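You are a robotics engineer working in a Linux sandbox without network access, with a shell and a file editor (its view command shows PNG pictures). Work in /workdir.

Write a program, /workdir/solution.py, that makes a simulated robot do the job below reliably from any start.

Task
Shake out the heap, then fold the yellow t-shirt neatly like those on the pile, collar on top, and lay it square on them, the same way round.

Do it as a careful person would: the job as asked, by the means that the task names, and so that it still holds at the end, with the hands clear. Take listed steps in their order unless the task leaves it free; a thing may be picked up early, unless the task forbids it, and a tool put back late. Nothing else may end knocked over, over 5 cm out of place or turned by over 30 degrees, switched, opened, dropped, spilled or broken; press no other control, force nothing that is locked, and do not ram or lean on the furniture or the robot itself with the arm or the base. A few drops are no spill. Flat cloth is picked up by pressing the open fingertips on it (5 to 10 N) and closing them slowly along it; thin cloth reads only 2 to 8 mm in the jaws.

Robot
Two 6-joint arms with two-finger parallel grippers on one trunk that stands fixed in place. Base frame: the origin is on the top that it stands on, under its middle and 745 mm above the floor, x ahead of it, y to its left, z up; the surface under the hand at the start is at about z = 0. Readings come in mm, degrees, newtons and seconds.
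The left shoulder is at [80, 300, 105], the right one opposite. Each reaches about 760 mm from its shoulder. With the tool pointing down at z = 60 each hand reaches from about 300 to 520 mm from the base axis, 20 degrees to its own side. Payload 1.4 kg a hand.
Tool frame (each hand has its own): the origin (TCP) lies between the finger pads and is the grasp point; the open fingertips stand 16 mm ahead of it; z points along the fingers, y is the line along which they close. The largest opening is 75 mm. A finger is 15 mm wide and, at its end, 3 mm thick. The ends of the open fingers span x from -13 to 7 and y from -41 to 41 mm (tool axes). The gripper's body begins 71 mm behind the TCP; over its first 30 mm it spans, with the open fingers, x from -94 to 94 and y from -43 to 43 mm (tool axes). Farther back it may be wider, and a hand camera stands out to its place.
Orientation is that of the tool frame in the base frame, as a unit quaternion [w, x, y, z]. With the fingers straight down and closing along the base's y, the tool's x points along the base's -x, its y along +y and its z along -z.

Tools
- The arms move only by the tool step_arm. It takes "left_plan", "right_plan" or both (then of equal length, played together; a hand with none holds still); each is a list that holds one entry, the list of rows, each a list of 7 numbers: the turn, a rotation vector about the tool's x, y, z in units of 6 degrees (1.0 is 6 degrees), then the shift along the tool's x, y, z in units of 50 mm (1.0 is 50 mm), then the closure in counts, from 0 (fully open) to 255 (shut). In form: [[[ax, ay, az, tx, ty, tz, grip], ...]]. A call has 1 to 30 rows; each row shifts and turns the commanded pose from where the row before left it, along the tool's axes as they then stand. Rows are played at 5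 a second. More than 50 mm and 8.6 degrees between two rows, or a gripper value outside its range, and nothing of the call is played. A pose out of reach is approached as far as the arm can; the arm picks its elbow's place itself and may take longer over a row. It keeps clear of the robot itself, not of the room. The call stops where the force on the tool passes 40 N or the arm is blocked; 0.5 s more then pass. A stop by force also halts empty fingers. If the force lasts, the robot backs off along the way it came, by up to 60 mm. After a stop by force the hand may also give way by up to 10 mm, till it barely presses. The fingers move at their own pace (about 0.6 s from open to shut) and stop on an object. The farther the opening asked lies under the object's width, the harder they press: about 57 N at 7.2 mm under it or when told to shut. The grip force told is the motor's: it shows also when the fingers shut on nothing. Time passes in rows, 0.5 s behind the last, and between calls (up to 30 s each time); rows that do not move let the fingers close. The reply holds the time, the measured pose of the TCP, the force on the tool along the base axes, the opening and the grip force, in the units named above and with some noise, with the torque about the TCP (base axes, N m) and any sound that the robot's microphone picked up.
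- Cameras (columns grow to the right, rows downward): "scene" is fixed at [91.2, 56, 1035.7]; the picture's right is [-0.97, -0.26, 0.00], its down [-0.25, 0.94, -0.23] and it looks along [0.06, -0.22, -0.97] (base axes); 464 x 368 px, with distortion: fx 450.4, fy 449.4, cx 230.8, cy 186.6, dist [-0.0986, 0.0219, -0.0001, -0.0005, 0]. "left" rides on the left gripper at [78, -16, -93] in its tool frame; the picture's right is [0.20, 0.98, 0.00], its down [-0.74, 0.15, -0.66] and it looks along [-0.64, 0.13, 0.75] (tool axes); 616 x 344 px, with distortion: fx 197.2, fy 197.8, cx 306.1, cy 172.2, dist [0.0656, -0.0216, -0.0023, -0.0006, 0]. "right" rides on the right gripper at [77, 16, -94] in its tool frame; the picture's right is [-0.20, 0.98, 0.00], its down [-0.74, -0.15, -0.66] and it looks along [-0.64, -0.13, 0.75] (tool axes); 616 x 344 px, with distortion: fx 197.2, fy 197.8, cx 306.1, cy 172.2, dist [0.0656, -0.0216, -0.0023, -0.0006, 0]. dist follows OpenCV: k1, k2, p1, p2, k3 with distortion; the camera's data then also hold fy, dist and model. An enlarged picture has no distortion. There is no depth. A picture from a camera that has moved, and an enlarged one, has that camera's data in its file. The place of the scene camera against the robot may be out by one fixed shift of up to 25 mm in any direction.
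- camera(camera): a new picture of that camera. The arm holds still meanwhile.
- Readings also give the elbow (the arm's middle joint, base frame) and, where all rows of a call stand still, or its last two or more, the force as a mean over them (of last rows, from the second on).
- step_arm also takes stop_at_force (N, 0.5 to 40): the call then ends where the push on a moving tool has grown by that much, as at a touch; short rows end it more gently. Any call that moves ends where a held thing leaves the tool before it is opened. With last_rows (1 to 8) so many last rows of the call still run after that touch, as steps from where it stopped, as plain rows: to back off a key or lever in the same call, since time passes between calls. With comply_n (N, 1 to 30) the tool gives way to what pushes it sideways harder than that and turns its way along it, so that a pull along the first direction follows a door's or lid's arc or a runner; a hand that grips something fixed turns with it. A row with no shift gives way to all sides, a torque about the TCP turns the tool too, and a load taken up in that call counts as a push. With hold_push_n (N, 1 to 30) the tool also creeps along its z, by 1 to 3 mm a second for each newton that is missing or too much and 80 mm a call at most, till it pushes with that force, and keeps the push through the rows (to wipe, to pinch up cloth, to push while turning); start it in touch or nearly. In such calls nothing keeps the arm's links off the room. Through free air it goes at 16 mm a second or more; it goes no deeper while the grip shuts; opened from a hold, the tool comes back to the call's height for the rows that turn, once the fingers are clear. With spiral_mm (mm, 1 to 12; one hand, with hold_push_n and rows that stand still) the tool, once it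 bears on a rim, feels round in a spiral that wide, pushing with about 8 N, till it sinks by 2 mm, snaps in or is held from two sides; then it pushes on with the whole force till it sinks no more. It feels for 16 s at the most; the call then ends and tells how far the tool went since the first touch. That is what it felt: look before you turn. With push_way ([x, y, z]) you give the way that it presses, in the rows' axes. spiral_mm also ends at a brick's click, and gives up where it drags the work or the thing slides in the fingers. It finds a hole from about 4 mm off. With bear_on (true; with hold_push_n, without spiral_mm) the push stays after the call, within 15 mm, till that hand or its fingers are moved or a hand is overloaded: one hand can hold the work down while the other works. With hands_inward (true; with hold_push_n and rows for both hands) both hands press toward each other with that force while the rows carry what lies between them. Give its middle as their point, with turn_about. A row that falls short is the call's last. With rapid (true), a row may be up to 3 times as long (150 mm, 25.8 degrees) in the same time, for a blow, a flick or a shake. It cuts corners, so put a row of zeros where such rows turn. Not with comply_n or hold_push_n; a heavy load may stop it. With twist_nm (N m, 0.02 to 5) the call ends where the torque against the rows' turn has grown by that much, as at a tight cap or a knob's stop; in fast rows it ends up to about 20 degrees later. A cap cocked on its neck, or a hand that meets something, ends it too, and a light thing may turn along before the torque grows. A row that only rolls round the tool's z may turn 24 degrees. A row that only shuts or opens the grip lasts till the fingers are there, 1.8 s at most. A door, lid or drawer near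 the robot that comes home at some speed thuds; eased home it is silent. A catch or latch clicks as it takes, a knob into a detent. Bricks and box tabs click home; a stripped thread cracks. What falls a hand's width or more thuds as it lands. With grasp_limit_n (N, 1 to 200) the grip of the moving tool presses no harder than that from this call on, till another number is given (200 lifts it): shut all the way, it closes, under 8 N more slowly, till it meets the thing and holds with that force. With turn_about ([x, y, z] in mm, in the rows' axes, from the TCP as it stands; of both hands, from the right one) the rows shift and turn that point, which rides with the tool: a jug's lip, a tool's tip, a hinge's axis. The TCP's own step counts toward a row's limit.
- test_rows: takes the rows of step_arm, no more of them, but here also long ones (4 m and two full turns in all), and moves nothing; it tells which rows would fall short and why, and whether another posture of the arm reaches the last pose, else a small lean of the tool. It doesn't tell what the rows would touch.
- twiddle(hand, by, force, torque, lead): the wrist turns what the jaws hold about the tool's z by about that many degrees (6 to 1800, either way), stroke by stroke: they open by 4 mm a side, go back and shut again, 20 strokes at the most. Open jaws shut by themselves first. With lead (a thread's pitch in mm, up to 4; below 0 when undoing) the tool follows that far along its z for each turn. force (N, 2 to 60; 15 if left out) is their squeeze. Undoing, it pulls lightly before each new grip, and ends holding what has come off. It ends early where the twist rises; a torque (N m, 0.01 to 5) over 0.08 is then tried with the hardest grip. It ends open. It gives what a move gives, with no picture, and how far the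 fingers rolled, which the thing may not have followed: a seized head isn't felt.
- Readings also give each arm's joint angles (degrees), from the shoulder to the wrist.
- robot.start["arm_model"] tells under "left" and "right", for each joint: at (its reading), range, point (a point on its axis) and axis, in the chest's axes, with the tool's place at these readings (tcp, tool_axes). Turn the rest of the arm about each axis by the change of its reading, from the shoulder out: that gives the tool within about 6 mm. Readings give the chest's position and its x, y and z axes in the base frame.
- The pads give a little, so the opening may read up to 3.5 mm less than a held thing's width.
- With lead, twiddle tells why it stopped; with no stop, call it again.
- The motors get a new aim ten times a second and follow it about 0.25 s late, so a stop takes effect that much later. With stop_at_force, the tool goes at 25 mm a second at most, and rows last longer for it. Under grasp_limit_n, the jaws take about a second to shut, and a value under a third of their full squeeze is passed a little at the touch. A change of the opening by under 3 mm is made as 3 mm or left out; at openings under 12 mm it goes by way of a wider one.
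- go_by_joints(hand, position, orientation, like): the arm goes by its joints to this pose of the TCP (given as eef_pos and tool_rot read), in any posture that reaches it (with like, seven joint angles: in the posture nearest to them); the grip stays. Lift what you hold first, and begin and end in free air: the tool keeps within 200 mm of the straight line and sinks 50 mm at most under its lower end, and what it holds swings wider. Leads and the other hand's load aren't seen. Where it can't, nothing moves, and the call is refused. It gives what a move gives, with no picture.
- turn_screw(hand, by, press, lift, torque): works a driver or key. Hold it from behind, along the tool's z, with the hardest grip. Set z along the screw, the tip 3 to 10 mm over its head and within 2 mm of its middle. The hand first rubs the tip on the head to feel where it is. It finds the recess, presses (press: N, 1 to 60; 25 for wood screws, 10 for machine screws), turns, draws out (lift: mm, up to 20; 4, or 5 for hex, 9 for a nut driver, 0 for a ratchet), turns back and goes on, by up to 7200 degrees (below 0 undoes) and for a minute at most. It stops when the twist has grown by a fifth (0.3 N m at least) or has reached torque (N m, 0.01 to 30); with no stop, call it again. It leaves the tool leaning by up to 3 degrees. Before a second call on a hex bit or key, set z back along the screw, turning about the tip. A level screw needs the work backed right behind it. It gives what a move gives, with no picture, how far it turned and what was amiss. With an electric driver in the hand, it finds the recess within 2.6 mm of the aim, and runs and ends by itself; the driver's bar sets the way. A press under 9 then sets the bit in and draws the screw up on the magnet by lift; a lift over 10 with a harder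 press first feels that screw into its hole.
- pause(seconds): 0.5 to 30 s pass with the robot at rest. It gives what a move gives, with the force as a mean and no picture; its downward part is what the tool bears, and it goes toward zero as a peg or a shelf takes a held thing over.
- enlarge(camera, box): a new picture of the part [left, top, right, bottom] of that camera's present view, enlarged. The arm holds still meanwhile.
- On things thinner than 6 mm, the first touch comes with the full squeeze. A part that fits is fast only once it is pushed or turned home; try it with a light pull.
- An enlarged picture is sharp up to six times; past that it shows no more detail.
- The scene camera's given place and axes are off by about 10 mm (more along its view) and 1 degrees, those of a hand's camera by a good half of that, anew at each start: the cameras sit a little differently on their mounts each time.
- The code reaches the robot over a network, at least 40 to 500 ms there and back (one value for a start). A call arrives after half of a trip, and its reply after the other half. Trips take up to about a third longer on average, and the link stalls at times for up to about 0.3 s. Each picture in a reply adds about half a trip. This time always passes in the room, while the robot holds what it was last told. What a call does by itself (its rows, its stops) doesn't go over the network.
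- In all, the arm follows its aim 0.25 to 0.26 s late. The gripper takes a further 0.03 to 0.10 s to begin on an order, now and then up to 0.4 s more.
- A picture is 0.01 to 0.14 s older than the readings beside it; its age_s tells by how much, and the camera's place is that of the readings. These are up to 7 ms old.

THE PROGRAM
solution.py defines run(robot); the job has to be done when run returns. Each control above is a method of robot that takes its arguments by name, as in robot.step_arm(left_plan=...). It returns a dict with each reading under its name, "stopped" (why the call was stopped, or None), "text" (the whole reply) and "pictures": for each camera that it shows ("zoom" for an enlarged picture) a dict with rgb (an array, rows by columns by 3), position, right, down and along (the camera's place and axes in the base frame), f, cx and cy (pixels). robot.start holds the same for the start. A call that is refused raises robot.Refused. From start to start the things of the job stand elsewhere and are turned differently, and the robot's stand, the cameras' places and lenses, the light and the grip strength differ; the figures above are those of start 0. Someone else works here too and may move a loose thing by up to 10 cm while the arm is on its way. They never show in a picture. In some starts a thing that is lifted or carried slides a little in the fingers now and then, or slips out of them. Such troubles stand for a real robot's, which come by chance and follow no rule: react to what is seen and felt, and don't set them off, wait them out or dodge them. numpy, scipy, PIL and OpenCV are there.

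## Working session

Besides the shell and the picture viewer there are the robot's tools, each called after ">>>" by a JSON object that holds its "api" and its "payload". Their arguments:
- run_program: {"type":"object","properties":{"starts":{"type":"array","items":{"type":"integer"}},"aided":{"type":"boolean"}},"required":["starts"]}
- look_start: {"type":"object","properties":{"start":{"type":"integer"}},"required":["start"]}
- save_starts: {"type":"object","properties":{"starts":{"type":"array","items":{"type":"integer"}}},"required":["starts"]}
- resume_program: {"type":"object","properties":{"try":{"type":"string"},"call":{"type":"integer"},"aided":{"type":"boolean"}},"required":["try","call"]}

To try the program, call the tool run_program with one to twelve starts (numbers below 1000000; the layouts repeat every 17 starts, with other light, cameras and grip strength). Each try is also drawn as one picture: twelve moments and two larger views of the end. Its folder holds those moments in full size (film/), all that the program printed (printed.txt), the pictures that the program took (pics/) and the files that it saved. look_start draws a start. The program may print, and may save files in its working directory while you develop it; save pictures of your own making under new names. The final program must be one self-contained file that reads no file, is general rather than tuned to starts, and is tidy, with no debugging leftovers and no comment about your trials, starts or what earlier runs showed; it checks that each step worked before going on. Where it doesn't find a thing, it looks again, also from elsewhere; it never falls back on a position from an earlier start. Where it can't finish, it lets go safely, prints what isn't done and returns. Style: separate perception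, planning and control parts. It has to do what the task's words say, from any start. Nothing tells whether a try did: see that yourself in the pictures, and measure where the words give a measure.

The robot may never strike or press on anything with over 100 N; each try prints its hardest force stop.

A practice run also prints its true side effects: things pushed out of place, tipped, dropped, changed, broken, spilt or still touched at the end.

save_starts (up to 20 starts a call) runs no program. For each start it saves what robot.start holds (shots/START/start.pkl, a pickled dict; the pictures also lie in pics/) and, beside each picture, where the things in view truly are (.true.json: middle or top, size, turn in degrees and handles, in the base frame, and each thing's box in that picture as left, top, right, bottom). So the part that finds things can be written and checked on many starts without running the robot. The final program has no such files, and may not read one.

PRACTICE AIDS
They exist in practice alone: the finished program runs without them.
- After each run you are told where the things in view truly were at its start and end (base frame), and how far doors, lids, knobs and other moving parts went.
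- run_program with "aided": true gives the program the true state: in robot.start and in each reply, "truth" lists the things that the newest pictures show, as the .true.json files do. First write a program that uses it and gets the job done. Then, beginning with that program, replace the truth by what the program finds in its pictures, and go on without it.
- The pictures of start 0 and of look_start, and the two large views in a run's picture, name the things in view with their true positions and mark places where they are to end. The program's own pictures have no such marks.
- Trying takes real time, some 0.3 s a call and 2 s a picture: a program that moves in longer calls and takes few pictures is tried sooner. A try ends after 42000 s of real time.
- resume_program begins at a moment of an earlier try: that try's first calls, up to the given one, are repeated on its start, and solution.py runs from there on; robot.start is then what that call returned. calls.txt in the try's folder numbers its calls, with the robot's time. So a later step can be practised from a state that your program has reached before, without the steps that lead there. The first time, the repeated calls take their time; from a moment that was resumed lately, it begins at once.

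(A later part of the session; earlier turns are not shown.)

```bash
cd /workdir; cat src/i_plans.py
```

```text
from c_reach import *
from g_shirt import *
# =============================================================================
# Planning: grips, and the courses along which the cloth is carried
# =============================================================================
# A move is (grip, course); a course lists the fingertips' x, y and z and how far the cloth has been turned.

CORNER_INSET, OVERHANG, STROKE_ROOM, RELEASE_LEAN, TAUT, HEADWAY = 21.0, 15.0, 25.0, 45.0, 23.0, 35.0
# Ways to hold the folded shirt, best first: the hands' span, and how far the hand may turn on the side that was folded first
# and on the other. A hand that pinches aslant shifts the two halves against each other.
HOLDS = ((128, 9, 9), (128, 9, 18), (135, 9, 9), (120, 9, 9), (120, 9, 18), (135, 9, 18), (128, 9, 27), (128, 18, 18), (135, 18, 18),
         (135, 27, 27), (150, 45, 45))
# Row by row as the fingers shut, the shares that are left of a grip's opening, sweep and roll.
CLOSING = np.array([(1, 1, 1), (0.85, 0.6, 0.4), (0.62, 0.35, 0.2), (0.4, 0.15, 0.05), (0.18, 0.03, 0), (0, 0.01, 0), (0, 0, 0)])
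ARC = np.array([(0.08, 0.3), (0.3, 0.62), (0.5, 0.7), (0.7, 0.6), (0.92, 0.22), (1.0, 0.0)])


class Bite(NamedTuple):
    """How far in an edge is gripped, how far the hand dips for it, and the least that its layers read in the jaws."""
    depth: float
    dip: float
    gap: float


HEM, FLANK, PACKET = Bite(26, 1.5, 1.7), Bite(22, 2.0, 1.3), Bite(37, 8.5, 4.5)
DOUBLE_HEM, DOUBLE_FLANK = Bite(34, 6.0, 2.9), Bite(30, 4.5, 2.9)


class Grip:
    """A pinch whose fingertips come down on both sides of `point` and meet there."""
    sweep, dip, roll, skid, gap = 0.0, 0.0, 0.0, 0.0, EMPTY_GAP

    def __init__(self, point, outward, opening=42.0, slack=(-45, 45), z=0.0):
        self.point, self.outward, self.opening, self.slack, self.z = np.asarray(point, float), unit(outward), opening, slack, z

    def spins(self, hand):
        heading = bearing(self.point - foot(hand))
        return [heading + wrap(bearing(self.outward) + quarter - heading) for quarter in (90, -90)]

    def sense(self, spin):
        return np.sign(direction(spin + 90) @ self.outward)

    def choices(self, cell, hand, spin):
        sense = self.sense(spin)
        return cell.choices(hand, at_height(self.point, self.z), spin, self.slack, [-sense * (self.dip + self.roll)],
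                            stroke=(sense * self.sweep, sense * self.roll))

    def widening(self, closed):
        """How much farther the fingers must open to pass the edge when the pinch ends in this pose."""
        return obliquity(closed[3] - bearing(self.outward) - 90) if self.sweep else 1.0

    def width(self, closed):
        return min(self.opening * self.widening(closed), OPEN)

    def closing(self, closed, more_dip=0.0):
        """The poses from where the open fingers come down to where they are shut."""
        sense, sweep = self.sense(closed[3]), self.sweep * self.widening(closed)
        cants = (self.dip + more_dip + self.roll * (1 - CLOSING[:, 2:])) / self.widening(closed)
        poses = stroked(np.tile(closed, (len(CLOSING), 1)), sense * sweep * CLOSING[:, 1:2], sense * (self.dip + self.roll - cants))
        poses[:, :2] -= self.skid * (closed[4:] @ direction(closed[3])) * direction(closed[3])
        return poses + sweep * np.radians(cants[0]) * CLOSING[:, :1] * UP


class Scoop(Grip):
    """A grip that takes all layers at an edge: one finger holds them down, the other sweeps in along the table.

    The hand dips towards the sweeping finger, and rolls farther that way as friction bends the wrist back.
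    """
    roll, run_up = 6.0, 11.0

    def __init__(self, edge, outward, bite, slack=(-36, 36)):
        super().__init__(edge - bite.depth * unit(outward), outward, bite.depth + self.run_up, slack)
        self.sweep, self.dip, self.gap = self.opening / 2, bite.dip, bite.gap


class SlantScoop(Scoop):
    """A scoop that meets its edge aslant, and so must allow for the mm that the fingertips skid for each degree of tilt."""
    run_up, skid = 17.0, 0.25


def by_hand(grips):
    return dict(zip(SIDE, sorted(grips, key=lambda grip: -grip.point[1])))


def tip_grips(cloth, skirt, askew):
    """Pairs of grips at the tips of the outline, the likeliest to be the cuffs first.

    On a heap those are the outermost sharp tips, other than the collar, which juts out most boldly. A shirt that was held
    `askew`, by a cuff and the opposite corner of the hem, lies with its other cuff farthest ahead.
    """
    tips = cloth.tips(45)
    if len(tips) < 2:
        raise Setback("the shirt shows no tips to hold it by")
    sharp = np.array([point for point, _, _ in tips[:max(sum(share < 0.345 for _, _, share in tips), 2)]])
    doubt = 40 * (np.linalg.norm(sharp - (cloth.tips(70) or tips)[0][0], axis=1) < 70)
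    wanted = sharp[[(sharp[:, 1] - doubt).argmax(), (sharp[:, 1] + doubt).argmin()]]
    if skirt:
        wanted = skirt.place(CUFF * [[1, 1], [1, -1]])
    elif askew:
        far = max((point for point, _, _ in tips), key=lambda point: point[0])
        wanted = [far, max(wanted, key=lambda point: np.linalg.norm(point - far))]
    pairs = [pair for pair in itertools.combinations(tips, 2) if np.linalg.norm(pair[0][0] - pair[1][0]) > 120]
    pairs.sort(key=lambda pair: cdist(wanted, [pair[0][0], pair[1][0]]).min(1).sum())
    return [by_hand(Grip(point - 11 * outward, outward) for point, outward, _ in pair) for pair in pairs[:5]]


def corner_grip(cloth, frame, side, slack):
    """A grip at a corner of the hem; `slack` is how far the hand may turn towards and away from the flank."""
    corner, down, aside = frame.place([0, side * HALF_WIDTH]), frame.way([-1, 0]), frame.way([0, side])
    near = [tip for tip, _, _ in cloth.tips(25) if np.linalg.norm(tip - corner) < 28]
    corner = near[0] if near else cloth.edge(corner, unit(down + aside))
    flank = cloth.edge(corner - 22 * down, aside, 3.0)
    return Scoop(cloth.edge(flank - 12 * aside, down, 3.0), down, HEM, side * np.array(slack))


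def hem_grips(cloth, frame, slack):
    return dict(zip(SIDE, (corner_grip(cloth, frame, side, slack) for side in ((1, -1) if abs(frame.heading) < 120 else (-1, 1)))))


def flank_grips(cloth, frame, side):
    """Grips at both ends of a flank: at the hem and under the sleeve."""
    outward = frame.way([0, side])
    edge = cloth.edge(frame.place([225, side * HALF_WIDTH]), outward, 4.0, 30.0)
    return corner_grip(cloth, frame, side, (45, -45)), Scoop(edge, outward, HEM, (-45, 45))


def fold_line_grips(cloth, frame, side, inset):
    """Grips at the hem and at the shoulder, on the line along which that side is folded."""
    up = frame.way([1, 0])
    hem = cloth.edge(frame.place([0, side * (HEM_FOLD - 7)]), -up, 3.0)
    shoulder = cloth.edge(frame.place([407, side * (SIDE_FOLD - 4)]), up, 3.0)
    return Scoop(hem, -up, HEM._replace(depth=21)), Grip(shoulder - inset * up, frame.way([-0.35, side]))


def fold_edge_grips(cloth, frame, side, slack):
    """Grips at both ends of a side's fold; the hands may turn by `slack`."""
    outward, hem = frame.way([0, side]), frame.local(cloth.edge(frame.place([0, side * (HEM_FOLD - 20)]), frame.way([-1, 0])))[0]
    edges = [cloth.edge(frame.place([u, side * fold_line(u)]), outward, 5.0, 30.0) for u in (hem + 13, 380)]
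    return by_hand(Scoop(edge, outward, DOUBLE_FLANK, (-slack, slack)) for edge in edges)


def crosswise(frame):
    return abs(frame.heading) > 45


def fold_over(grip, target, z):
    """The move that carries a grip over the line halfway to its target."""
    share, rise = ARC.T[:, :, None]
    way = target - grip.point
    return grip, np.hstack([grip.point + share * way, rise * np.linalg.norm(way) / 2 + grip.z + share * (z - grip.z), 0 * share])


def side_fold(cloth, frame, side):
    """The moves that fold in what lies beyond one side's fold line, at the sleeve and nearest to the hem."""
    (u, v), outward, moves = (frame.local(cloth.outline) * [1, side]).T, frame.way([0, side]), []
    beyond = v - fold_line(u)
    for upper in (True, False):
        zone = u > CROSS_FOLD + 15 if upper else u < CROSS_FOLD - 45
        overhang = beyond[zone].max(initial=0)
        if overhang > OVERHANG + 13 * (not upper):
            tip = u[zone & (beyond > overhang - min(40, 0.4 * overhang))]
            at = min((tip.min() + tip.max()) / 2, np.inf if upper else tip.min() + 22)
            edge = cloth.edge(frame.place([at, side * (fold_line(at) + overhang)]), outward)
            grip = Scoop(edge, outward, FLANK._replace(depth=np.clip(0.35 * overhang, FLANK.depth, 27)))
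            held = frame.local(grip.point)
            wider, ahead = (((-7, 0), (-4, 15)) if crosswise(frame) else ((0, 0), (6, -13)))[upper]
            line = min(fold_line(at) + wider, side * held[1] - 14)
            moves.append(fold_over(grip, frame.place([held[0] + ahead, 2 * side * line - held[1]]), 13.0))
    return moves


def flanks(cloth, frame, u):
    """The v of both edges of a shirt whose sides are folded in."""
    edges = frame.local([cloth.edge(frame.place([u, side * fold_line(u)]), frame.way([0, side])) for side in (1, -1)])
    return np.clip(abs(edges[:, 1]), fold_line(u) - 8, fold_line(u) + 14) * [1, -1]


def end_grip(frame, edge, bite, slack):
    """A grip on one side of the folded shirt's lower end; the hand may turn by `slack` to make room for the other."""
    return Scoop(edge, frame.way([-1, 0]), bite, np.sign(frame.local(edge)[1]) * np.array([27, -slack]))


def flank_grip(cloth, frame, side):
    """A grip near the hem that sweeps in aslant over the folded flank; on the robot's side the hand leans, and needs more depth."""
    outward = frame.way([0, side])
    u, inset, depth = (19, 11, 36) if outward[0] < -0.7 else (22, 0, DOUBLE_FLANK.depth)
    edge = cloth.edge(frame.place([u, side * HEM_FOLD]), outward, 4.0, 30.0) - inset * outward
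    return SlantScoop(edge, frame.way([-1, side]), DOUBLE_FLANK._replace(depth=depth), side * np.array([9, -18]))


def cross_folds(cloth, frame, first):
    """Pairs of moves that lay the hem over to the shoulders and draw it taut, the best for the shirt's heading first.

    They aim towards the side that was folded `first`, since the hem springs towards the other one, whose flap lies loose.
    """
    edges = flanks(cloth, frame, 35.0)
    places = edges - [CORNER_INSET, -CORNER_INSET]
    at_hem = [end_grip(frame, cloth.edge(frame.place([0, v]), frame.way([-1, 0])), DOUBLE_HEM, 63) for v in places]
    options = [(at_hem, 425.0, 6.0), ([flank_grip(cloth, frame, side) for side in (1, -1)], 412.0, 13.0)]
    options[1] = options[1][:2] + (V.get('aside', 13.0),)  # DEV
    for grips, hem, aside in options[::-1 if crosswise(frame) else 1]:
        held = frame.local([grip.point for grip in grips])
        yield [fold_over(grip, frame.place([hem - u, v - edges.mean() + 4 * side + first * aside]), 17.0)
               for grip, (u, v), side in zip(grips, held, (1, -1))]


def swing(frame, first):
    """How far the folded shirt swings round, and drifts aside, while it is laid on the pile, since its two flaps are unlike."""
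    return first * np.array((4.0, -8.0) if crosswise(frame) else (-4.5, 0.0))


def stacking(cloth, frame, first, pile, hold):
    """The moves that lift the folded shirt by its fold and lay it on the pile, its other face up."""
    span, *slacks = hold
    middle = flanks(cloth, frame, CROSS_FOLD + 45).mean()
    places = first * (span / 2 * np.array([1, -1]) + (2 if crosswise(frame) else -2))
    fold = frame.local([cloth.edge(frame.place([CROSS_FOLD, middle + v]), frame.way([-1, 0])) for v in places])[:, 0].mean()
    held = fold + PACKET.depth
    drop, end = LENGTH - held, held + (CROSS_FOLD - fold) / 2 - 7
    skew, drift = swing(frame, first)
    aim = Frame(pile.place([end, -drift]), pile.heading - skew)
    turn = wrap(aim.heading + 180 - frame.heading)
    lift = [(*frame.place([held + ahead, middle]), z, 0) for ahead, z in ((8, 35), (55, 125), (80, PILE_TOP + drop + HEADWAY))]
    lay = [(*aim.place([ahead, 0]), PILE_TOP + z, turn)
           for ahead, z in ((drop + 30, drop + HEADWAY), (drop + 26, drop - 38), (0.63 * drop, 0.52 * drop), (50, 50), (0, 18))]
    course = np.vstack([lift, np.linspace(lift[-1], lay[0], 5)[1:-1], lay])
    spreads = np.r_[1.0, np.full(len(course) - 1, 1 + TAUT / span)]
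    aside = np.pad(spreads * direction(frame.heading + course[:, 3] + 90), ((0, 2), (0, 0))).T
    return [(end_grip(frame, frame.place([fold, middle + v]), PACKET, slack), course + v * aside) for v, slack in zip(places, slacks)]


def sequence(*stages):
    return {hand: [stage[hand] for stage in stages] for hand in stages[0]}


def pinches(cell, now, grips):
    """For each way round of the hands, the poses in which they can make their grips, as (cost, poses), cheapest first."""
    ways = [[(hand, grip.choices(cell, hand, spin)) for spin in grip.spins(hand)] for hand, grip in grips.items()]
    return [cell.matches(dict(choices), now) for choices in itertools.product(*ways)]


def approach(cell, now, poses, height=135.0):
    """Legs that bring the hands to a little above these poses."""
    for rise in (60, 40):
        up = cell.rows({**now, **poses}, {hand: [p + rise * UP] for hand, p in poses.items()}, (), 80, 20)
        legs = up and cell.route(now, {hand: up[hand][-1] for hand in poses}, height)
        if legs:
            return legs
    raise NoWay(f"no clear path for the {' and '.join(poses)} hand")


def along_course(hand, closed, end, course):
    """Poses along a course, changing evenly from the one at the pinch to the one at its end."""
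    travel = np.cumsum(np.linalg.norm(np.diff(np.vstack([closed[:3], course[:, :3]]), axis=0), axis=1))
    total, poses = course[-1, 3], []
    for (*point, turn), share in zip(course[:-1], travel / travel[-1]):
        heading = bearing(point[:2] - foot(hand))
        spin = (1 - share) * (closed[3] + turn) + share * (end[3] + turn - total)
        lean = (1 - share) * turned(closed[4:], turn) + share * turned(end[4:], turn - total)
        poses.append([*point, np.clip(spin, heading - 104, heading + 104), *lean])
    return np.vstack([on_tips(poses), end])


def leaving(held, way, opening, climb):
    """The poses of a hand that has opened towards one side, has stroked on that way, climbing, and has risen."""
    closing = tool_axes(held)[:, 1]
    ahead = np.r_[np.sign(closing[:2] @ way) * closing[:2], np.zeros(4)]
    return held + opening * (np.c_[[0.5, 0.96, 1.08]] * ahead + abs(closing[2]) / 2 * UP) + np.c_[[1 + climb / 2, 1.5 + climb, 46]] * UP


def releasing(cell, now, ways, gently):
    """How far each hand opens, the paths on which they do, and the paths of the stroke and the rise, if there is room for them."""
    choices = itertools.product((38 if gently else 48, 34, 20, 8), repeat=len(ways))
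    for choice in sorted(choices, key=lambda choice: -sum(choice) - min(choice)):
        openings = dict(zip(ways, choice))
< truncated lines 276-384 >
            x, stages = lay.x + more, []
            for ahead, z in ((620, np.clip(lay.length + 35, 400, high)), (620, lay.length + 14), (620 - lay.sweep, lay.length - 18),
                             (min(x + 200, 770 - lay.sweep - 0.85 * lay.length), 158), (x + 55, 42), (x, 4)):
                y = lay.y - inward + (ahead - x) * np.tan(np.radians(lay.slant))
                y = max(y, side * self.aside()) if z > 295 else y
                stages.append(self.pair([ahead, side * y], z, side * lay.slant))
            paths = self.cell.rows(now, sequence(*shaking, *stages), (), [120] * len(shaking) + [25, 40, 35] + [lay.pace] * 3, 24)
            if paths:
                return paths
        raise Setback("no way to lay the shirt down")


def draping(cell, now, hands):
    """Paths that lower hanging cloth over the middle of the table; a single hand draws it out towards its own side."""
    ways = [[(x, None, z), (near, None, 40)] for near in (230, 300, 380) for x, z in ((480, 255), (410, 145))] + [[(430, None, 120)]]
    if len(hands) == 1:
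        ways = [[(400, 60, top), (360, -110, top), (340, 120, 130), (340, 250, 6)] for top in (300, 220, 150)] + ways
    for way in ways:
        keys = {hand: [holding(hand, np.array([x, now[hand][1] if y is None else y * SIDE[hand]]), z, now[hand][3],
                               SIDE[hand] != cell.open_side) for x, y, z in way] for hand in hands}
        paths = cell.rows(now, keys, (), 60, 20)
        if paths:
            return paths
    raise NoWay("no way to lay the shirt down")


def lifts(cell, now, grips, widest):
    """Ways to hold the cloth up by two grips, best first, as (grips, poses at the pinch, paths, hang)."""
    between = grips["left"].point - grips["right"].point
    middle, turn = grips["left"].point - between / 2, wrap(90 - bearing(between))
    options = []
    for found in pinches(cell, now, grips):
        ranked = []
        for cost, closed in found:
            spins = {hand: np.clip(closed[hand][3] + turn, -35 * side - 85, -35 * side + 85) for hand, side in SIDE.items()}
            ranked.append((cost + sum(((spins[hand] - closed[hand][3] - turn) / 60)**2 for hand in SIDE), closed, spins))
        options += sorted(ranked, key=lambda option: option[0])[:25:8]
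    for _, closed, spins in sorted(options, key=lambda option: option[0])[:8]:
        raised = {hand: p + 55 * UP for hand, p in closed.items()}
        for top, (x, z) in itertools.product(HANG_TOPS, ((480, 255), (410, 145))):
            hang = Hang(cell, max(np.linalg.norm(between) + (-15 if widest else 10), 180), spins, top)
            places = np.linspace([*middle, 55, -turn], [x, middle[1] / 2, z, -turn / 3], 2 + int(abs(turn) / 40))[1:]
            stages = [hang.pair(place[:2], *place[2:]) for place in places]
            paths = cell.rows(closed, sequence(raised, *stages, hang.aloft(535, 330), hang.aloft(*top, widest)), (), 85, 22)
            if paths:
                yield grips, closed, paths, hang


# =============================================================================
# Planning: poses for looking and for being seen
# =============================================================================

PILE_RADIUS = 150.0


def park_pose(hand):
    return pose([450.0, 310.0 * SIDE[hand]], 120.0, 0.0, 68.0)


def showing_pose(cell, hand, tip, lean_bearing, camera, other):
    """A pose that shows the fingertips to the camera past the gripper's body, or None."""
    heading = bearing(tip[:2] - foot(hand))
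    grid = np.array([(heading + spin, heading + way, size) for spin in range(-90, 91, 30) for way in range(-160, 161, 20)
                     for size in range(30, 81, 8)])
    poses = on_tips(np.c_[np.tile(tip, (len(grid), 1)), grid[:, 0], (grid[:, 2] * direction(grid[:, 1])).T])
    sight = np.einsum("nij,i->nj", tool_axes(poses), unit(camera - tip))
    clear = np.degrees(np.arccos(-sight[:, 2])) > np.where(sight[:, 0] < -0.2, 62, 50)
    lowest = (cell.obstacle(hand, poses)[0][:, 3:8, 2] - BALL_RADII[3:8]).min(1)
    fine = clear & (lowest > tip[2] + 25) & (cell.strain(hand, poses, other) < 0.5)
    fine &= cell.strain(hand, poses - 65 * UP, other) < 0.5
    cost = grid[:, 2] / 20 + abs(grid[:, 1] - heading - lean_bearing) / 50 + abs(grid[:, 0] - heading) / 120
    return poses[fine][cost[fine].argmin()] if fine.any() else None


def camera_angles(cell, hand, poses, points):
    """For each pose, the lines from the hand's camera to the points, and how far down and aside they lie in its view."""
    sights = points - cell.obstacle(hand, poses)[0][:, None, CAMERA_BALL]
    x, y, z = np.moveaxis(sights @ tool_axes(poses), -1, 0)
    return sights, np.degrees(np.arctan2(0.2 * SIDE[hand] * y - x, z)), np.degrees(np.arctan2(abs(y), np.hypot(x, z)))


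def viewing_poses(cell, hand, point, radius, other):
    """Poses in which the hand's camera has a circle in view beyond the fingertips, the steepest view first."""
    heading = bearing(point - foot(hand))
    grid = np.reshape(np.meshgrid(range(-150, 101, 50), range(-150, 151, 50), (170, 230, 290, 350), range(-90, 91, 45),
                                  range(0, 61, 15), range(-30, 31, 15)), (6, -1)).T
    poses = np.c_[point + turned(grid[:, :2], heading), grid[:, 2], heading + grid[:, 3], turned(grid[:, 4:], heading)]
    poses = poses[cell.strain(hand, poses, other) < 0.2]
    sights, down, aside = camera_angles(cell, hand, poses, at_height(point + radius * direction(np.arange(0, 360, 45)).T, PILE_TOP))
    beyond = np.maximum.reduce([2 * (2 - down), down - 42, aside - 44, 0 * down]).max(1)
    middle = sights.mean(1)
    return poses[np.argsort(np.hypot(*middle[:, :2].T) / -middle[:, 2] + beyond / 8)][:30:3]


def survey_poses(cell, hand, now, points, outward, count):
    """A tour of poses, as unlike as can be, from which the hand's camera looks down on a corner of the shirt's edge."""
    poses = np.random.default_rng(0).uniform([130, -220, 80, -105, -45, -45], [570, 360, 190, 105, 45, 45], (8000, 6))
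    poses[:, 1] *= SIDE[hand]
    poses[:, 3] += np.degrees(np.arctan2(*(poses[:, :2] - foot(hand)).T[::-1]))
    poses = poses[cell.strain(hand, poses, cell.obstacle(OTHER[hand], now[OTHER[hand]])) == 0]
    sights, down, aside = camera_angles(cell, hand, poses, points)
    shown = (down > 2) & (down < np.where(aside > 28, 75, 35)) & (aside < 52)
    shown &= np.linalg.norm(sights, axis=-1) < -2.2 * sights[..., 2]
    worth = np.linalg.eigvalsh(np.einsum("np,pi,pj->nij", shown, outward[:, :2], outward[:, :2])) @ [1.0, 0.1]
    poses = poses[np.argsort(-worth)[:np.clip((worth > 12).sum(), 60, 300)]]
    angles = joint_angles(hand, poses[:, :3], tool_axes(poses))[0]
    apart, chosen, tour = cdist(angles, angles), [0], [0]
    while len(chosen) < count:
        chosen.append(apart[chosen].min(0).argmax())
    while len(tour) < count:
        tour.append(min(set(chosen) - set(tour), key=apart[tour[-1]].item))
    return poses[tour]


# =============================================================================
# Planning: sliding the pile
# =============================================================================

BOARD, GYRATION = np.array([270.0, 220.0]), 115.0
STAND_OFF, PUSH_CANTS, PUSH_LENGTH, PUSH_LAG = 35.0, (21.0, 15.0, 9.0), 190.0, 8.0


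def pile_places(cloth, frame, first, pile):
    """Places beside the folded shirt to which the pile could be slid, best first; it is turned to spare the hands some turning."""
    side = np.sign(pile.place(FOLDED_MIDDLE)[1] - cloth.centre[1])
    square = pile.heading - wrap(pile.heading, 180)
    handy = square + np.clip(wrap(frame.heading + 180 - square) / 4 - 4, -20, 20) + swing(frame, first)[0]
    heading = pile.heading + np.clip(handy - pile.heading, -24, 24)
    corners = FOLDED_MIDDLE + BOARD / 2 * [[1, 1], [1, -1], [-1, 1], [-1, -1]]
    for turn, ahead, room in itertools.product((0, 15, -15), (0, 30, -30), (15, 50)):
        x = 390 + 25 * direction(heading)[0] + ahead
        breadth = abs(Frame([x, 0], heading + turn, FOLDED_MIDDLE).place(corners)[:, 1]).max()
        yield Frame([x, side * ((cloth.outline[:, 1] * side).max() + breadth + room)], heading + turn, FOLDED_MIDDLE)


def clearing(cloth, pile, side):
    """Moves to choose from that draw a shirt off the pile, which stands on that side; none if it lies clear of the board."""
    points = np.argwhere(cloth.inside[::15, ::15] > 14) * 15 + MAP_ORIGIN
    beyond = (abs(pile.local(points) - FOLDED_MIDDLE) - BOARD / 2).max(1)
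    if not (beyond < 10).any():
        return []
    on_top = sorted(points[beyond < -45], key=lambda point: -side * point[1])[:24:6]
    beside = points[beyond > 45][np.argsort(beyond[beyond > 45])][:24:6]
    grips = [Grip(point, (0, side), slack=(-90, 90), z=z) for part, z in ((on_top, PILE_TOP + 6), (beside, 0.0)) for point in part]
    y = np.clip(pile.place(FOLDED_MIDDLE)[1] - side * 400, -220, 220)
    return [[fold_over(grip, np.array([340, y]), 40.0)] for grip in grips]


def slide_corner(start, goal):
    """Where the pile's middle turns on its way round the front of the arm's foot."""
    ends = [frame.place(FOLDED_MIDDLE) for frame in (start, goal)]
    outer = max(ends, key=lambda point: abs(point[1]))
    return np.array([np.clip(290.0, outer[0], max(ends[0][0], ends[1][0])), outer[1]])


def gliding(cell, hand, tips, spins, cants):
    """Poses that take the fingertips through these points, one pose a row, in the easiest of several ways.

    Each way has its own list of spins, one for each point, and its own cant.
    """
    options = []
    for way, cant in zip(spins, cants):
        found = [cell.choices(hand, tip, spin, cants=[cant]) for tip, spin in zip(tips, way)]
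        if all(len(poses) for poses, _ in found):
            options.append((sum(costs[0] for _, costs in found), np.array([poses[0, 0] for poses, _ in found])))
    if not options:
        raise NoWay("no way to slide the pile")
    keys = min(options, key=lambda option: option[0])[1]
    rows = np.r_[0, np.cumsum(spacing({hand: keys}, 15.0, 5.0) + 1e-6)]
    ticks = np.r_[0.0, 0.08, 0.16, 0.28, 0.5, np.linspace(min(1, rows[-1]), rows[-1], 1 + int(rows[-1]))]
    return resample(keys, np.interp(ticks, rows, range(len(keys))))


def dragging(cell, hand, start, goal):
    """Poses that press on the pile's middle and take it from one frame to another."""
    first, corner, last = start.place(FOLDED_MIDDLE), slide_corner(start, goal), goal.place(FOLDED_MIDDLE)
    travel = np.r_[0, np.cumsum(np.linalg.norm(np.diff([first, corner, last], axis=0), axis=1) + 1e-6)]
    shares = np.linspace(0, 1, 2 + int(travel[-1] / 45))
    points = resample(np.array([first, corner, last]), np.interp(shares * travel[-1], travel, range(3)))
    spins = bearing(points.mean(0) - foot(hand)) + np.c_[-60:61:30] + (shares - 0.5) * wrap(goal.heading - start.heading)
    return gliding(cell, hand, at_height(points, PILE_TOP), spins, np.zeros(5))


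def heading_after(heading, lever, shift):
    """The board's heading once a fingertip at that lever from its middle has pushed it by `shift`."""
    for _ in range(12):
        heading += np.degrees(turned(lever, heading + 90) @ shift / 12 / (GYRATION**2 + lever @ lever))
    return heading


def passes_foot(start, goal):
    """Whether the board keeps off the plate of the arm's foot on the straight way between two frames."""
    first, last = start.place(FOLDED_MIDDLE), goal.place(FOLDED_MIDDLE)
    corners = [(96.0, y * np.sign(last[1])) for y in (200, 300, 400)]
    frames = [Frame(first + share * (last - first), start.heading + share * wrap(goal.heading - start.heading))
              for share in np.linspace(0, 0.9, 19)]
    room = [(abs(frame.local(corners)) - BOARD / 2).max(1).min() for frame in frames]
    return min(room) > min(22, room[0] - 2)


def waypoint(pile, home):
    """The frame to which the pile is pushed next: its home, or a place ahead of that on the way round the arm's foot.

    The board is turned so that the edge which is pushed faces about where it goes. A push sideways is aimed a little
    nearer than home, since it veers ahead, and the hands cannot push the board back from there.
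    """
    here, there = pile.place(FOLDED_MIDDLE), home.place(FOLDED_MIDDLE)
    if abs(here[1]) > abs(there[1]) - 40 or passes_foot(pile, home):
        slant = wrap(bearing(there - here) - home.heading, 90)
        turn = np.sign(slant) * np.clip(abs(slant) - 12, 0, 10)
        return Frame(there - [18 * abs(unit(there - here)[1]), 0], home.heading + turn, FOLDED_MIDDLE)
    places = there + np.c_[30:260:10] * [1, 0]
    goals = [Frame(place, home.heading + np.clip(wrap(bearing(place - here) - 90 - home.heading, 180), -17, 17), FOLDED_MIDDLE)
             for place in places]
    return next((goal for goal in goals if passes_foot(pile, goal)), goals[-1])


def push_strokes(pile, target):
    """Pushes on the board's edge towards a frame, best first, as the fingertips' points and headings, and the frame reached."""
    way = pile.local(target.place(FOLDED_MIDDLE)) - FOLDED_MIDDLE
    nearest = 90 * round(bearing(way) / 90)
    for side, slant in itertools.product((nearest, nearest + 90 * np.sign(bearing(way) - nearest)), (25, 10)):
        inward, course = direction(side), direction(np.clip(bearing(way), side - slant, side + slant))
        length = way @ course / max(np.ceil(way @ course / PUSH_LENGTH), 1)
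        if unit(way) @ course < 0.65:
            continue
        middle, turn = pile.place(FOLDED_MIDDLE + length * course), np.clip(wrap(target.heading - pile.heading), -length / 9, length / 9)
        goal, edge = Frame(middle, pile.heading + turn, FOLDED_MIDDLE), abs(BOARD @ direction(side + 90)) / 2 - 32
        contacts = FOLDED_MIDDLE - inward * BOARD / 2 + np.c_[-edge:edge:5] * direction(side + 90)
        ends = [heading_after(pile.heading, contact - FOLDED_MIDDLE, goal.place(contact) - pile.place(contact)) for contact in contacts]
        errors = abs(np.array(ends) - goal.heading)
        for k in np.argsort(errors)[:(errors < errors.min() + 14).sum():3]:
            end = Frame(middle, ends[k], FOLDED_MIDDLE)
            stroke = np.linspace(pile.place(contacts[k]), end.place(contacts[k] + PUSH_LAG * inward), 4)
            yield (np.vstack([pile.place(contacts[k] - STAND_OFF * inward), stroke]),
                   side + np.r_[pile.heading, np.linspace(pile.heading, end.heading, 4)], end)


def pushes(cell, hands, strokes):
    """The pushes that a hand can make with its fingertips ahead of its body, as (hand, poses, direction, frame reached)."""
    for (points, headings, end), cant, hand in itertools.product(strokes, PUSH_CANTS, hands):
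        arm = bearing(points.mean(0) - foot(hand))
        spins = [headings - headings[2] + arm + wrap(headings[2] + quarter - arm) for quarter in (-90, 90)]
        with contextlib.suppress(NoWay):
            yield hand, gliding(cell, hand, at_height(points, 0.0), spins, (cant, -cant)), direction(headings[-1]), end
```

```bash
cd /workdir; cat src/j_job.py
```

```text
from h_moves import *
# =============================================================================
# The job
# =============================================================================

PACKET_TOP = PILE_TOP + 28.0
SURVEY_FIT, FLAT_FIT, FOLDED_FIT = 0.8, 0.62, 0.45
EDGE_TOLERANCE, SIZE_TOLERANCE, ATTEMPTS = 33.0, 38.0, 2


class Job:
    def __init__(self, robot):
        self.station = Station(robot)
        self.handler = Handler(self.station)
        self.arms, self.cell = self.station.arms, self.station.cell
        self.cloth = self.shape = self.frame = self.fit = None
        self.pile_hand = self.home = self.pile = None
        self.top, self.surveys, self.first_side = (pink, PILE_TOP), [9, 7], 0.0

    def prepare(self):
        self.pile_hand, glimpsed = self.station.spot_pile()
        self.cell.open_side = SIDE[self.pile_hand]
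        area, centre = patch_in(self.station.view_from_above(self.pile_hand, glimpsed), *self.top)
        place = centre if area else glimpsed
        self.station.robot.note('pile at', glimpsed, area, centre)  # DEV
        self.station.calibrate(place)
        self.pile = self.find_pile(place)

    def locate(self, shape, guess, shift=80, turn=25):
        """Looks at the shirt, which should have this shape, and tells how well it has."""
        self.cloth, self.shape = self.station.look(15.0 if shape is FOLDED else 4.0), shape
        self.frame, self.fit = match(self.cloth, shape, guess, shift, turn)
        self.station.robot.show(None, self.cloth.rgb, [], [self.cloth.outline, self.frame.place(shape)])  # DEV
        self.station.robot.note('located', self.station.robot.name, self.frame.origin, round(self.frame.heading, 1), round(self.fit, 2), self.cloth.area)  # DEV
        return self.fit

    def stage(self, number, name):  # DEV
        self.station.robot.stage, self.station.robot.name, self.station.robot.probing = number, name, bool(number)  # DEV
# DEV
    @staticmethod
    def check(fine, trouble):
        if not fine:
            raise Untidy(trouble)

    def insist(self, step, *arguments):
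        """Takes a step; where the fingers miss the cloth, looks again and repeats it."""
        for _ in range(3):
            try:
                return step(*arguments)
            except Missed as trouble:
                self.station.robot.note('Missed', trouble)  # DEV
                if self.frame:
                    self.locate(self.shape, self.frame, 110, 15)
        return step(*arguments)

    def turns_over(self):
        """Whether the shirt has to be spread face up: the hands cannot turn it right round later, to face like the pile."""
        return abs(self.pile.heading) < 90

    def hang_by_tips(self, skirt, askew):
        self.cloth, self.frame = self.station.look(), None
        self.station.robot.show('heap', self.cloth.rgb, [grip.point for grip in tip_grips(self.cloth, skirt, askew)[0].values()])  # DEV
        self.handler.shake_out(tip_grips(self.cloth, skirt, askew), self.cloth, BY_CUFFS)
        return self.locate(pattern(end=295), Frame([480, 45 * self.cell.open_side], 180))

    def hang_by_hem(self):
        """A shirt that is to be folded where it lands is drawn as near as can be, so that its collar stays on the table."""
        lay = BY_HEM._replace(x=BY_HEM.x + 15 * self.turns_over())
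        self.handler.shake_out([hem_grips(self.cloth, self.frame, slack) for slack in ((9, -27), (54, -63))], self.cloth, lay)
        return self.locate(pattern(), Frame([lay.x - 20, 0], lay.slant * self.cell.open_side))

    def hang_by_flank(self):
        side, hands = self.cell.open_side, (self.pile_hand, OTHER[self.pile_hand])
        self.handler.shake_out([dict(zip(hands, flank_grips(self.cloth, self.frame, side)))], self.cloth, BY_FLANK)
        self.locate(SKIRT, Frame([340, 120 * side], -90 * side))

    def survey(self):
        if self.surveys and match(self.cloth, SKIRT, self.frame, 0, 0)[1] > SURVEY_FIT:
            self.station.survey(self.cloth, self.frame, self.surveys.pop(0))
            self.locate(self.shape, self.frame, 30, 5)

    def spread_out(self):
        """Shakes the shirt out by its tips until its hem shows, and then by the hem until all of it lies flat."""
        askew = False
        flips = V.get('flips', 0)  # DEV
        for _ in range(10):
            if _ >= V.get('hangs', 10): break  # DEV
            skirt = self.frame and find_skirt(self.cloth, self.frame)
            try:
                if skirt:
                    self.shape, self.frame = SKIRT, skirt
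                    self.survey()
                    self.stage('1', 'hem')  # DEV
                    with contextlib.suppress(NoWay, Missed):
                        if self.insist(self.hang_by_hem) > FLAT_FIT and abs(self.frame.heading) < 12:
                            if flips: flips -= 1; self.stage('', 'flank'); self.insist(self.hang_by_flank); continue  # DEV
                            if (self.cloth.flower is not None) == self.turns_over():
                                return self.survey()
                            self.stage('', 'flank')  # DEV
                            self.insist(self.hang_by_flank)
                        continue
                self.stage('', 'cuff')  # DEV
                self.insist(self.hang_by_tips, skirt, askew)
                askew = True
            except Slipped:
                self.station.robot.note('Slipped')  # DEV
                self.frame, askew = None, False
        raise Setback("the shirt does not come to lie flat")

    def hang_by_side(self, folded):
        """Lays the shirt out face down, hanging from the line of its first fold, or from that fold if it is there."""
        side, hands = self.cell.open_side, (self.pile_hand, OTHER[self.pile_hand])
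        if folded:
            self.handler.shake_out([fold_edge_grips(self.cloth, self.frame, -side, slack) for slack in (18, 36)], self.cloth, BY_FOLD)
        else:
            self.handler.shake_out([dict(zip(hands, fold_line_grips(self.cloth, self.frame, side, inset)))
                                    for inset in (15, 24, 35, 50)], self.cloth, BY_FOLD_LINE)
        return self.locate(without_corner(pattern([-side]), side), Frame([316, 192 * side], (BY_FOLD.slant - 90) * side))

    def turn_over(self):
        self.stage('2', 'sidehang')  # DEV
        for number in range(4):
            self.check(self.insist(self.hang_by_side, number > 0) > FOLDED_FIT, "the shirt did not land flat when it was turned over")
            self.stage(f'2{"abcd"[number]}', 'rehang')  # DEV
            if number < V.get('rehang', 0): continue  # DEV
            if lies_spread(self.cloth, self.frame, self.cell.open_side) and 292 < self.frame.place([CROSS_FOLD, 0])[0] < 336:
                return

    def fold_side(self, side, shape):
        """Folds in what sticks out on one side, with both hands at once if they can, and looks for the shape that gives."""
        moves = side_fold(self.cloth, self.frame, side)
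        if not moves:
            return
        try:
            self.handler.carry([moves], self.cloth, 40.0, gently=True)
        except NoWay:
            self.station.robot.note('one by one')  # DEV
            for move in moves:
                self.handler.carry([[move]], self.cloth, 40.0, gently=True)
        self.locate(shape, self.frame, 20, 5)

    def fold_sides(self):
        """Folds both sides over the back; a shirt that lies face up is turned over with the first of them."""
        side = self.first_side = self.cell.open_side * (1 if self.cloth.flower is None else -1)
        if self.cloth.flower is None:
            self.stage('2', 'side')  # DEV
            self.insist(self.fold_side, side, without_fold(side))
        else:
            self.turn_over()
        self.stage('3', 'side')  # DEV
        self.insist(self.fold_side, -side, STRIP)
        self.stage('', 'tuck')  # DEV
        for loose in (side, -side):
            with contextlib.suppress(NoWay, Missed):
                self.insist(self.fold_side, loose, STRIP)
        self.check(self.fit > FOLDED_FIT, "the sides are not folded in straight")

    def fold_across(self):
        self.handler.carry(cross_folds(self.cloth, self.frame, self.first_side), self.cloth)
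        self.check(self.locate(FOLDED, self.frame, 40, 10) > FOLDED_FIT, "the hem did not come to lie on the shoulders")
        self.station.robot.note('packet', np.ptp(self.frame.local(self.cloth.outline), axis=0))  # DEV

    def see_top(self, place):
        colour, z = self.top
        return self.station.look_at_pile(self.pile_hand, place, colour, z - 6)

    def find_pile(self, place):
        """The frame of the pile that stands near a place."""
        for _ in range(3):
            top = self.see_top(place)
            if np.linalg.norm(top.centre - place) < 30:
                break
            place = top.centre
        pile, fit = folded_frame(top, self.pile)
        self.station.robot.show('pile', top.rgb, [top.flower], [top.outline, pile.place(PILED)])  # DEV
        self.station.robot.note('pile', pile.place(FOLDED_MIDDLE), round(pile.heading, 1), round(fit, 2), top.area, pile.local(top.flower), self.station.robot.things())  # DEV
        return pile

    def way_onto(self, pile):
        """Moves by which the hands can lay the shirt on a pile that stands there, or None."""
        self.cell.pile = pile
        options = (stacking(self.cloth, self.frame, self.first_side, pile, hold) for hold in HOLDS)
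        options = (stacking(self.cloth, self.frame, self.first_side, pile, hold) for hold in HOLDS if hold not in V.get('skip', ()))  # DEV
        return next((moves for moves in options if any(carries(self.cell, self.arms.now, moves, 45.0))), None)

    def off_home(self):
        """How far the pile stands from where it belongs."""
        return np.linalg.norm(self.pile.place(FOLDED_MIDDLE) - self.home.place(FOLDED_MIDDLE)) if self.home else 0.0

    def slide_pile(self, goal):
        self.cell.pile = None
        path, self.pile = dragging(self.cell, self.pile_hand, self.pile, goal), goal
        self.pile = self.find_pile(self.handler.drag(self.pile_hand, path))

    def fetch_pile(self):
        """Slides the pile to where both hands reach it."""
        self.pile = self.find_pile(self.pile.place(FOLDED_MIDDLE))
        self.home = self.home or self.pile
        for goal in itertools.islice(filter(self.way_onto, pile_places(self.cloth, self.frame, self.first_side, self.pile)), 3):
            self.station.robot.note('goal', goal.place(FOLDED_MIDDLE), goal.heading)  # DEV
            self.slide_pile(goal)
            if self.way_onto(self.pile):
                return
        raise NoWay("there is no place where both hands reach the pile")

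    def lay_on(self):
        self.check(self.fit > FOLDED_FIT, "the folded shirt has come apart")
        moves = self.way_onto(self.pile)
        if not moves:
            raise NoWay("the hands cannot take the shirt to the pile")
        self.handler.carry([moves], self.cloth)
        self.top = (yellow, PACKET_TOP)

    def inspect(self):
        """Whether the shirt lies face up and square on the pile."""
        top = self.see_top(self.pile.place(FOLDED_MIDDLE))
        self.station.robot.show('top', top.rgb, [], [top.outline, self.pile.place(PILED)])  # DEV
        self.station.robot.note('margins', margins(top, self.pile), top.flower is not None and self.pile.local(top.flower), self.station.robot.things())  # DEV
        self.station.robot.close_ups(self)  # DEV
        beyond = margins(top, self.pile)
        return top.flower is not None and abs(beyond).max() < EDGE_TOLERANCE and abs(beyond[:2] + beyond[2:]).max() < SIZE_TOLERANCE

    def return_pile(self):
        """Pushes the board back to its place stroke by stroke, and looks after each where the top shirt has got to."""
        self.cell.pile = None
        outline = self.pile.local(self.see_top(self.pile.place(FOLDED_MIDDLE)).outline[::8])
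        for _ in range(9):
            if self.off_home() < 22:
                break
            strokes = push_strokes(self.pile, waypoint(self.pile, self.home))
            try:
                self.pile = guess = self.handler.push(pushes(self.cell, (self.pile_hand, OTHER[self.pile_hand]), strokes))
            except NoWay:
                self.station.robot.trace()  # DEV
                break
            top = self.see_top(guess.place(FOLDED_MIDDLE))
            seen, fit = match(top, outline, Frame(top.centre, guess.heading, outline.mean(0)), 20, 30)
            if fit > FLAT_FIT or np.linalg.norm(top.centre - guess.place(outline.mean(0))) > 90:
                self.pile = seen
            self.station.robot.show('back', top.rgb, [], [top.outline, self.pile.place(outline)])  # DEV
            self.station.robot.note('back', guess.place(FOLDED_MIDDLE), round(guess.heading), '->', self.pile.place(FOLDED_MIDDLE), round(self.pile.heading), round(fit, 2), self.station.robot.things())  # DEV
        self.station.robot.close_ups(self, 'home')  # DEV
        if self.off_home() > 40 or abs(wrap(self.pile.heading - self.home.heading)) > 25:
            raise Setback("the pile is not quite back in its place")

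    def attempt(self):
        self.spread_out()
        self.fold_sides()
        self.stage('4', 'half')  # DEV
        self.insist(self.fold_across)
        self.fetch_pile()
        self.stage('5', 'half')  # DEV
        self.insist(self.lay_on)
        self.check(self.inspect(), "the shirt does not lie square on the pile")

    def clear_pile(self):
        """Draws the yellow shirt off the pile."""
        self.cell.pile, self.top, place = self.pile, (yellow, PILE_TOP), self.pile.place(FOLDED_MIDDLE)
        for _ in range(6):
            cloth = self.see_top(place)
            self.station.robot.show('clear', cloth.rgb, [], [cloth.outline, self.pile.place(PILED)])  # DEV
            options = clearing(cloth, self.pile, self.cell.open_side)
            if not options:
                break
            with contextlib.suppress(Missed):
                self.handler.carry(options, cloth)
        self.top = (pink, PILE_TOP)
        self.pile = self.find_pile(place)

    def start_over(self):
        """Leaves the shirt on the table, and the pile out of the way."""
        self.handler.put_down()
        self.frame = None
        self.stage('', 'over')  # DEV
        if self.off_home() > 40:
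            self.clear_pile()
            self.slide_pile(self.home)
        self.cell.pile = None

    def do(self):
        self.prepare()
        for attempts_left in reversed(range(ATTEMPTS)):
            try:
                return self.attempt()
            except Setback as trouble:
                self.station.robot.note('Setback', trouble)  # DEV
                self.station.robot.trace()  # DEV
                if V.get('once'): raise  # DEV
                if not attempts_left:
                    raise
                print(f"Starting over: {trouble}.")
            self.start_over()

    def tidy_up(self):
        self.handler.put_down()
        if V.get('stay'): return  # DEV
        if self.off_home() > 22:
            self.return_pile()


def run(robot):
    job, troubles = Job(robot), []
    robot.job(job)  # DEV
    for part in (job.do, job.tidy_up, job.station.withdraw):
        try:
            part()
        except (Setback, robot.Refused) as trouble:
            robot.trace()  # DEV
            troubles.append(str(trouble))
    print(f"Not done: {'; '.join(troubles)}." if troubles else "The shirt lies folded on the pile.")
```

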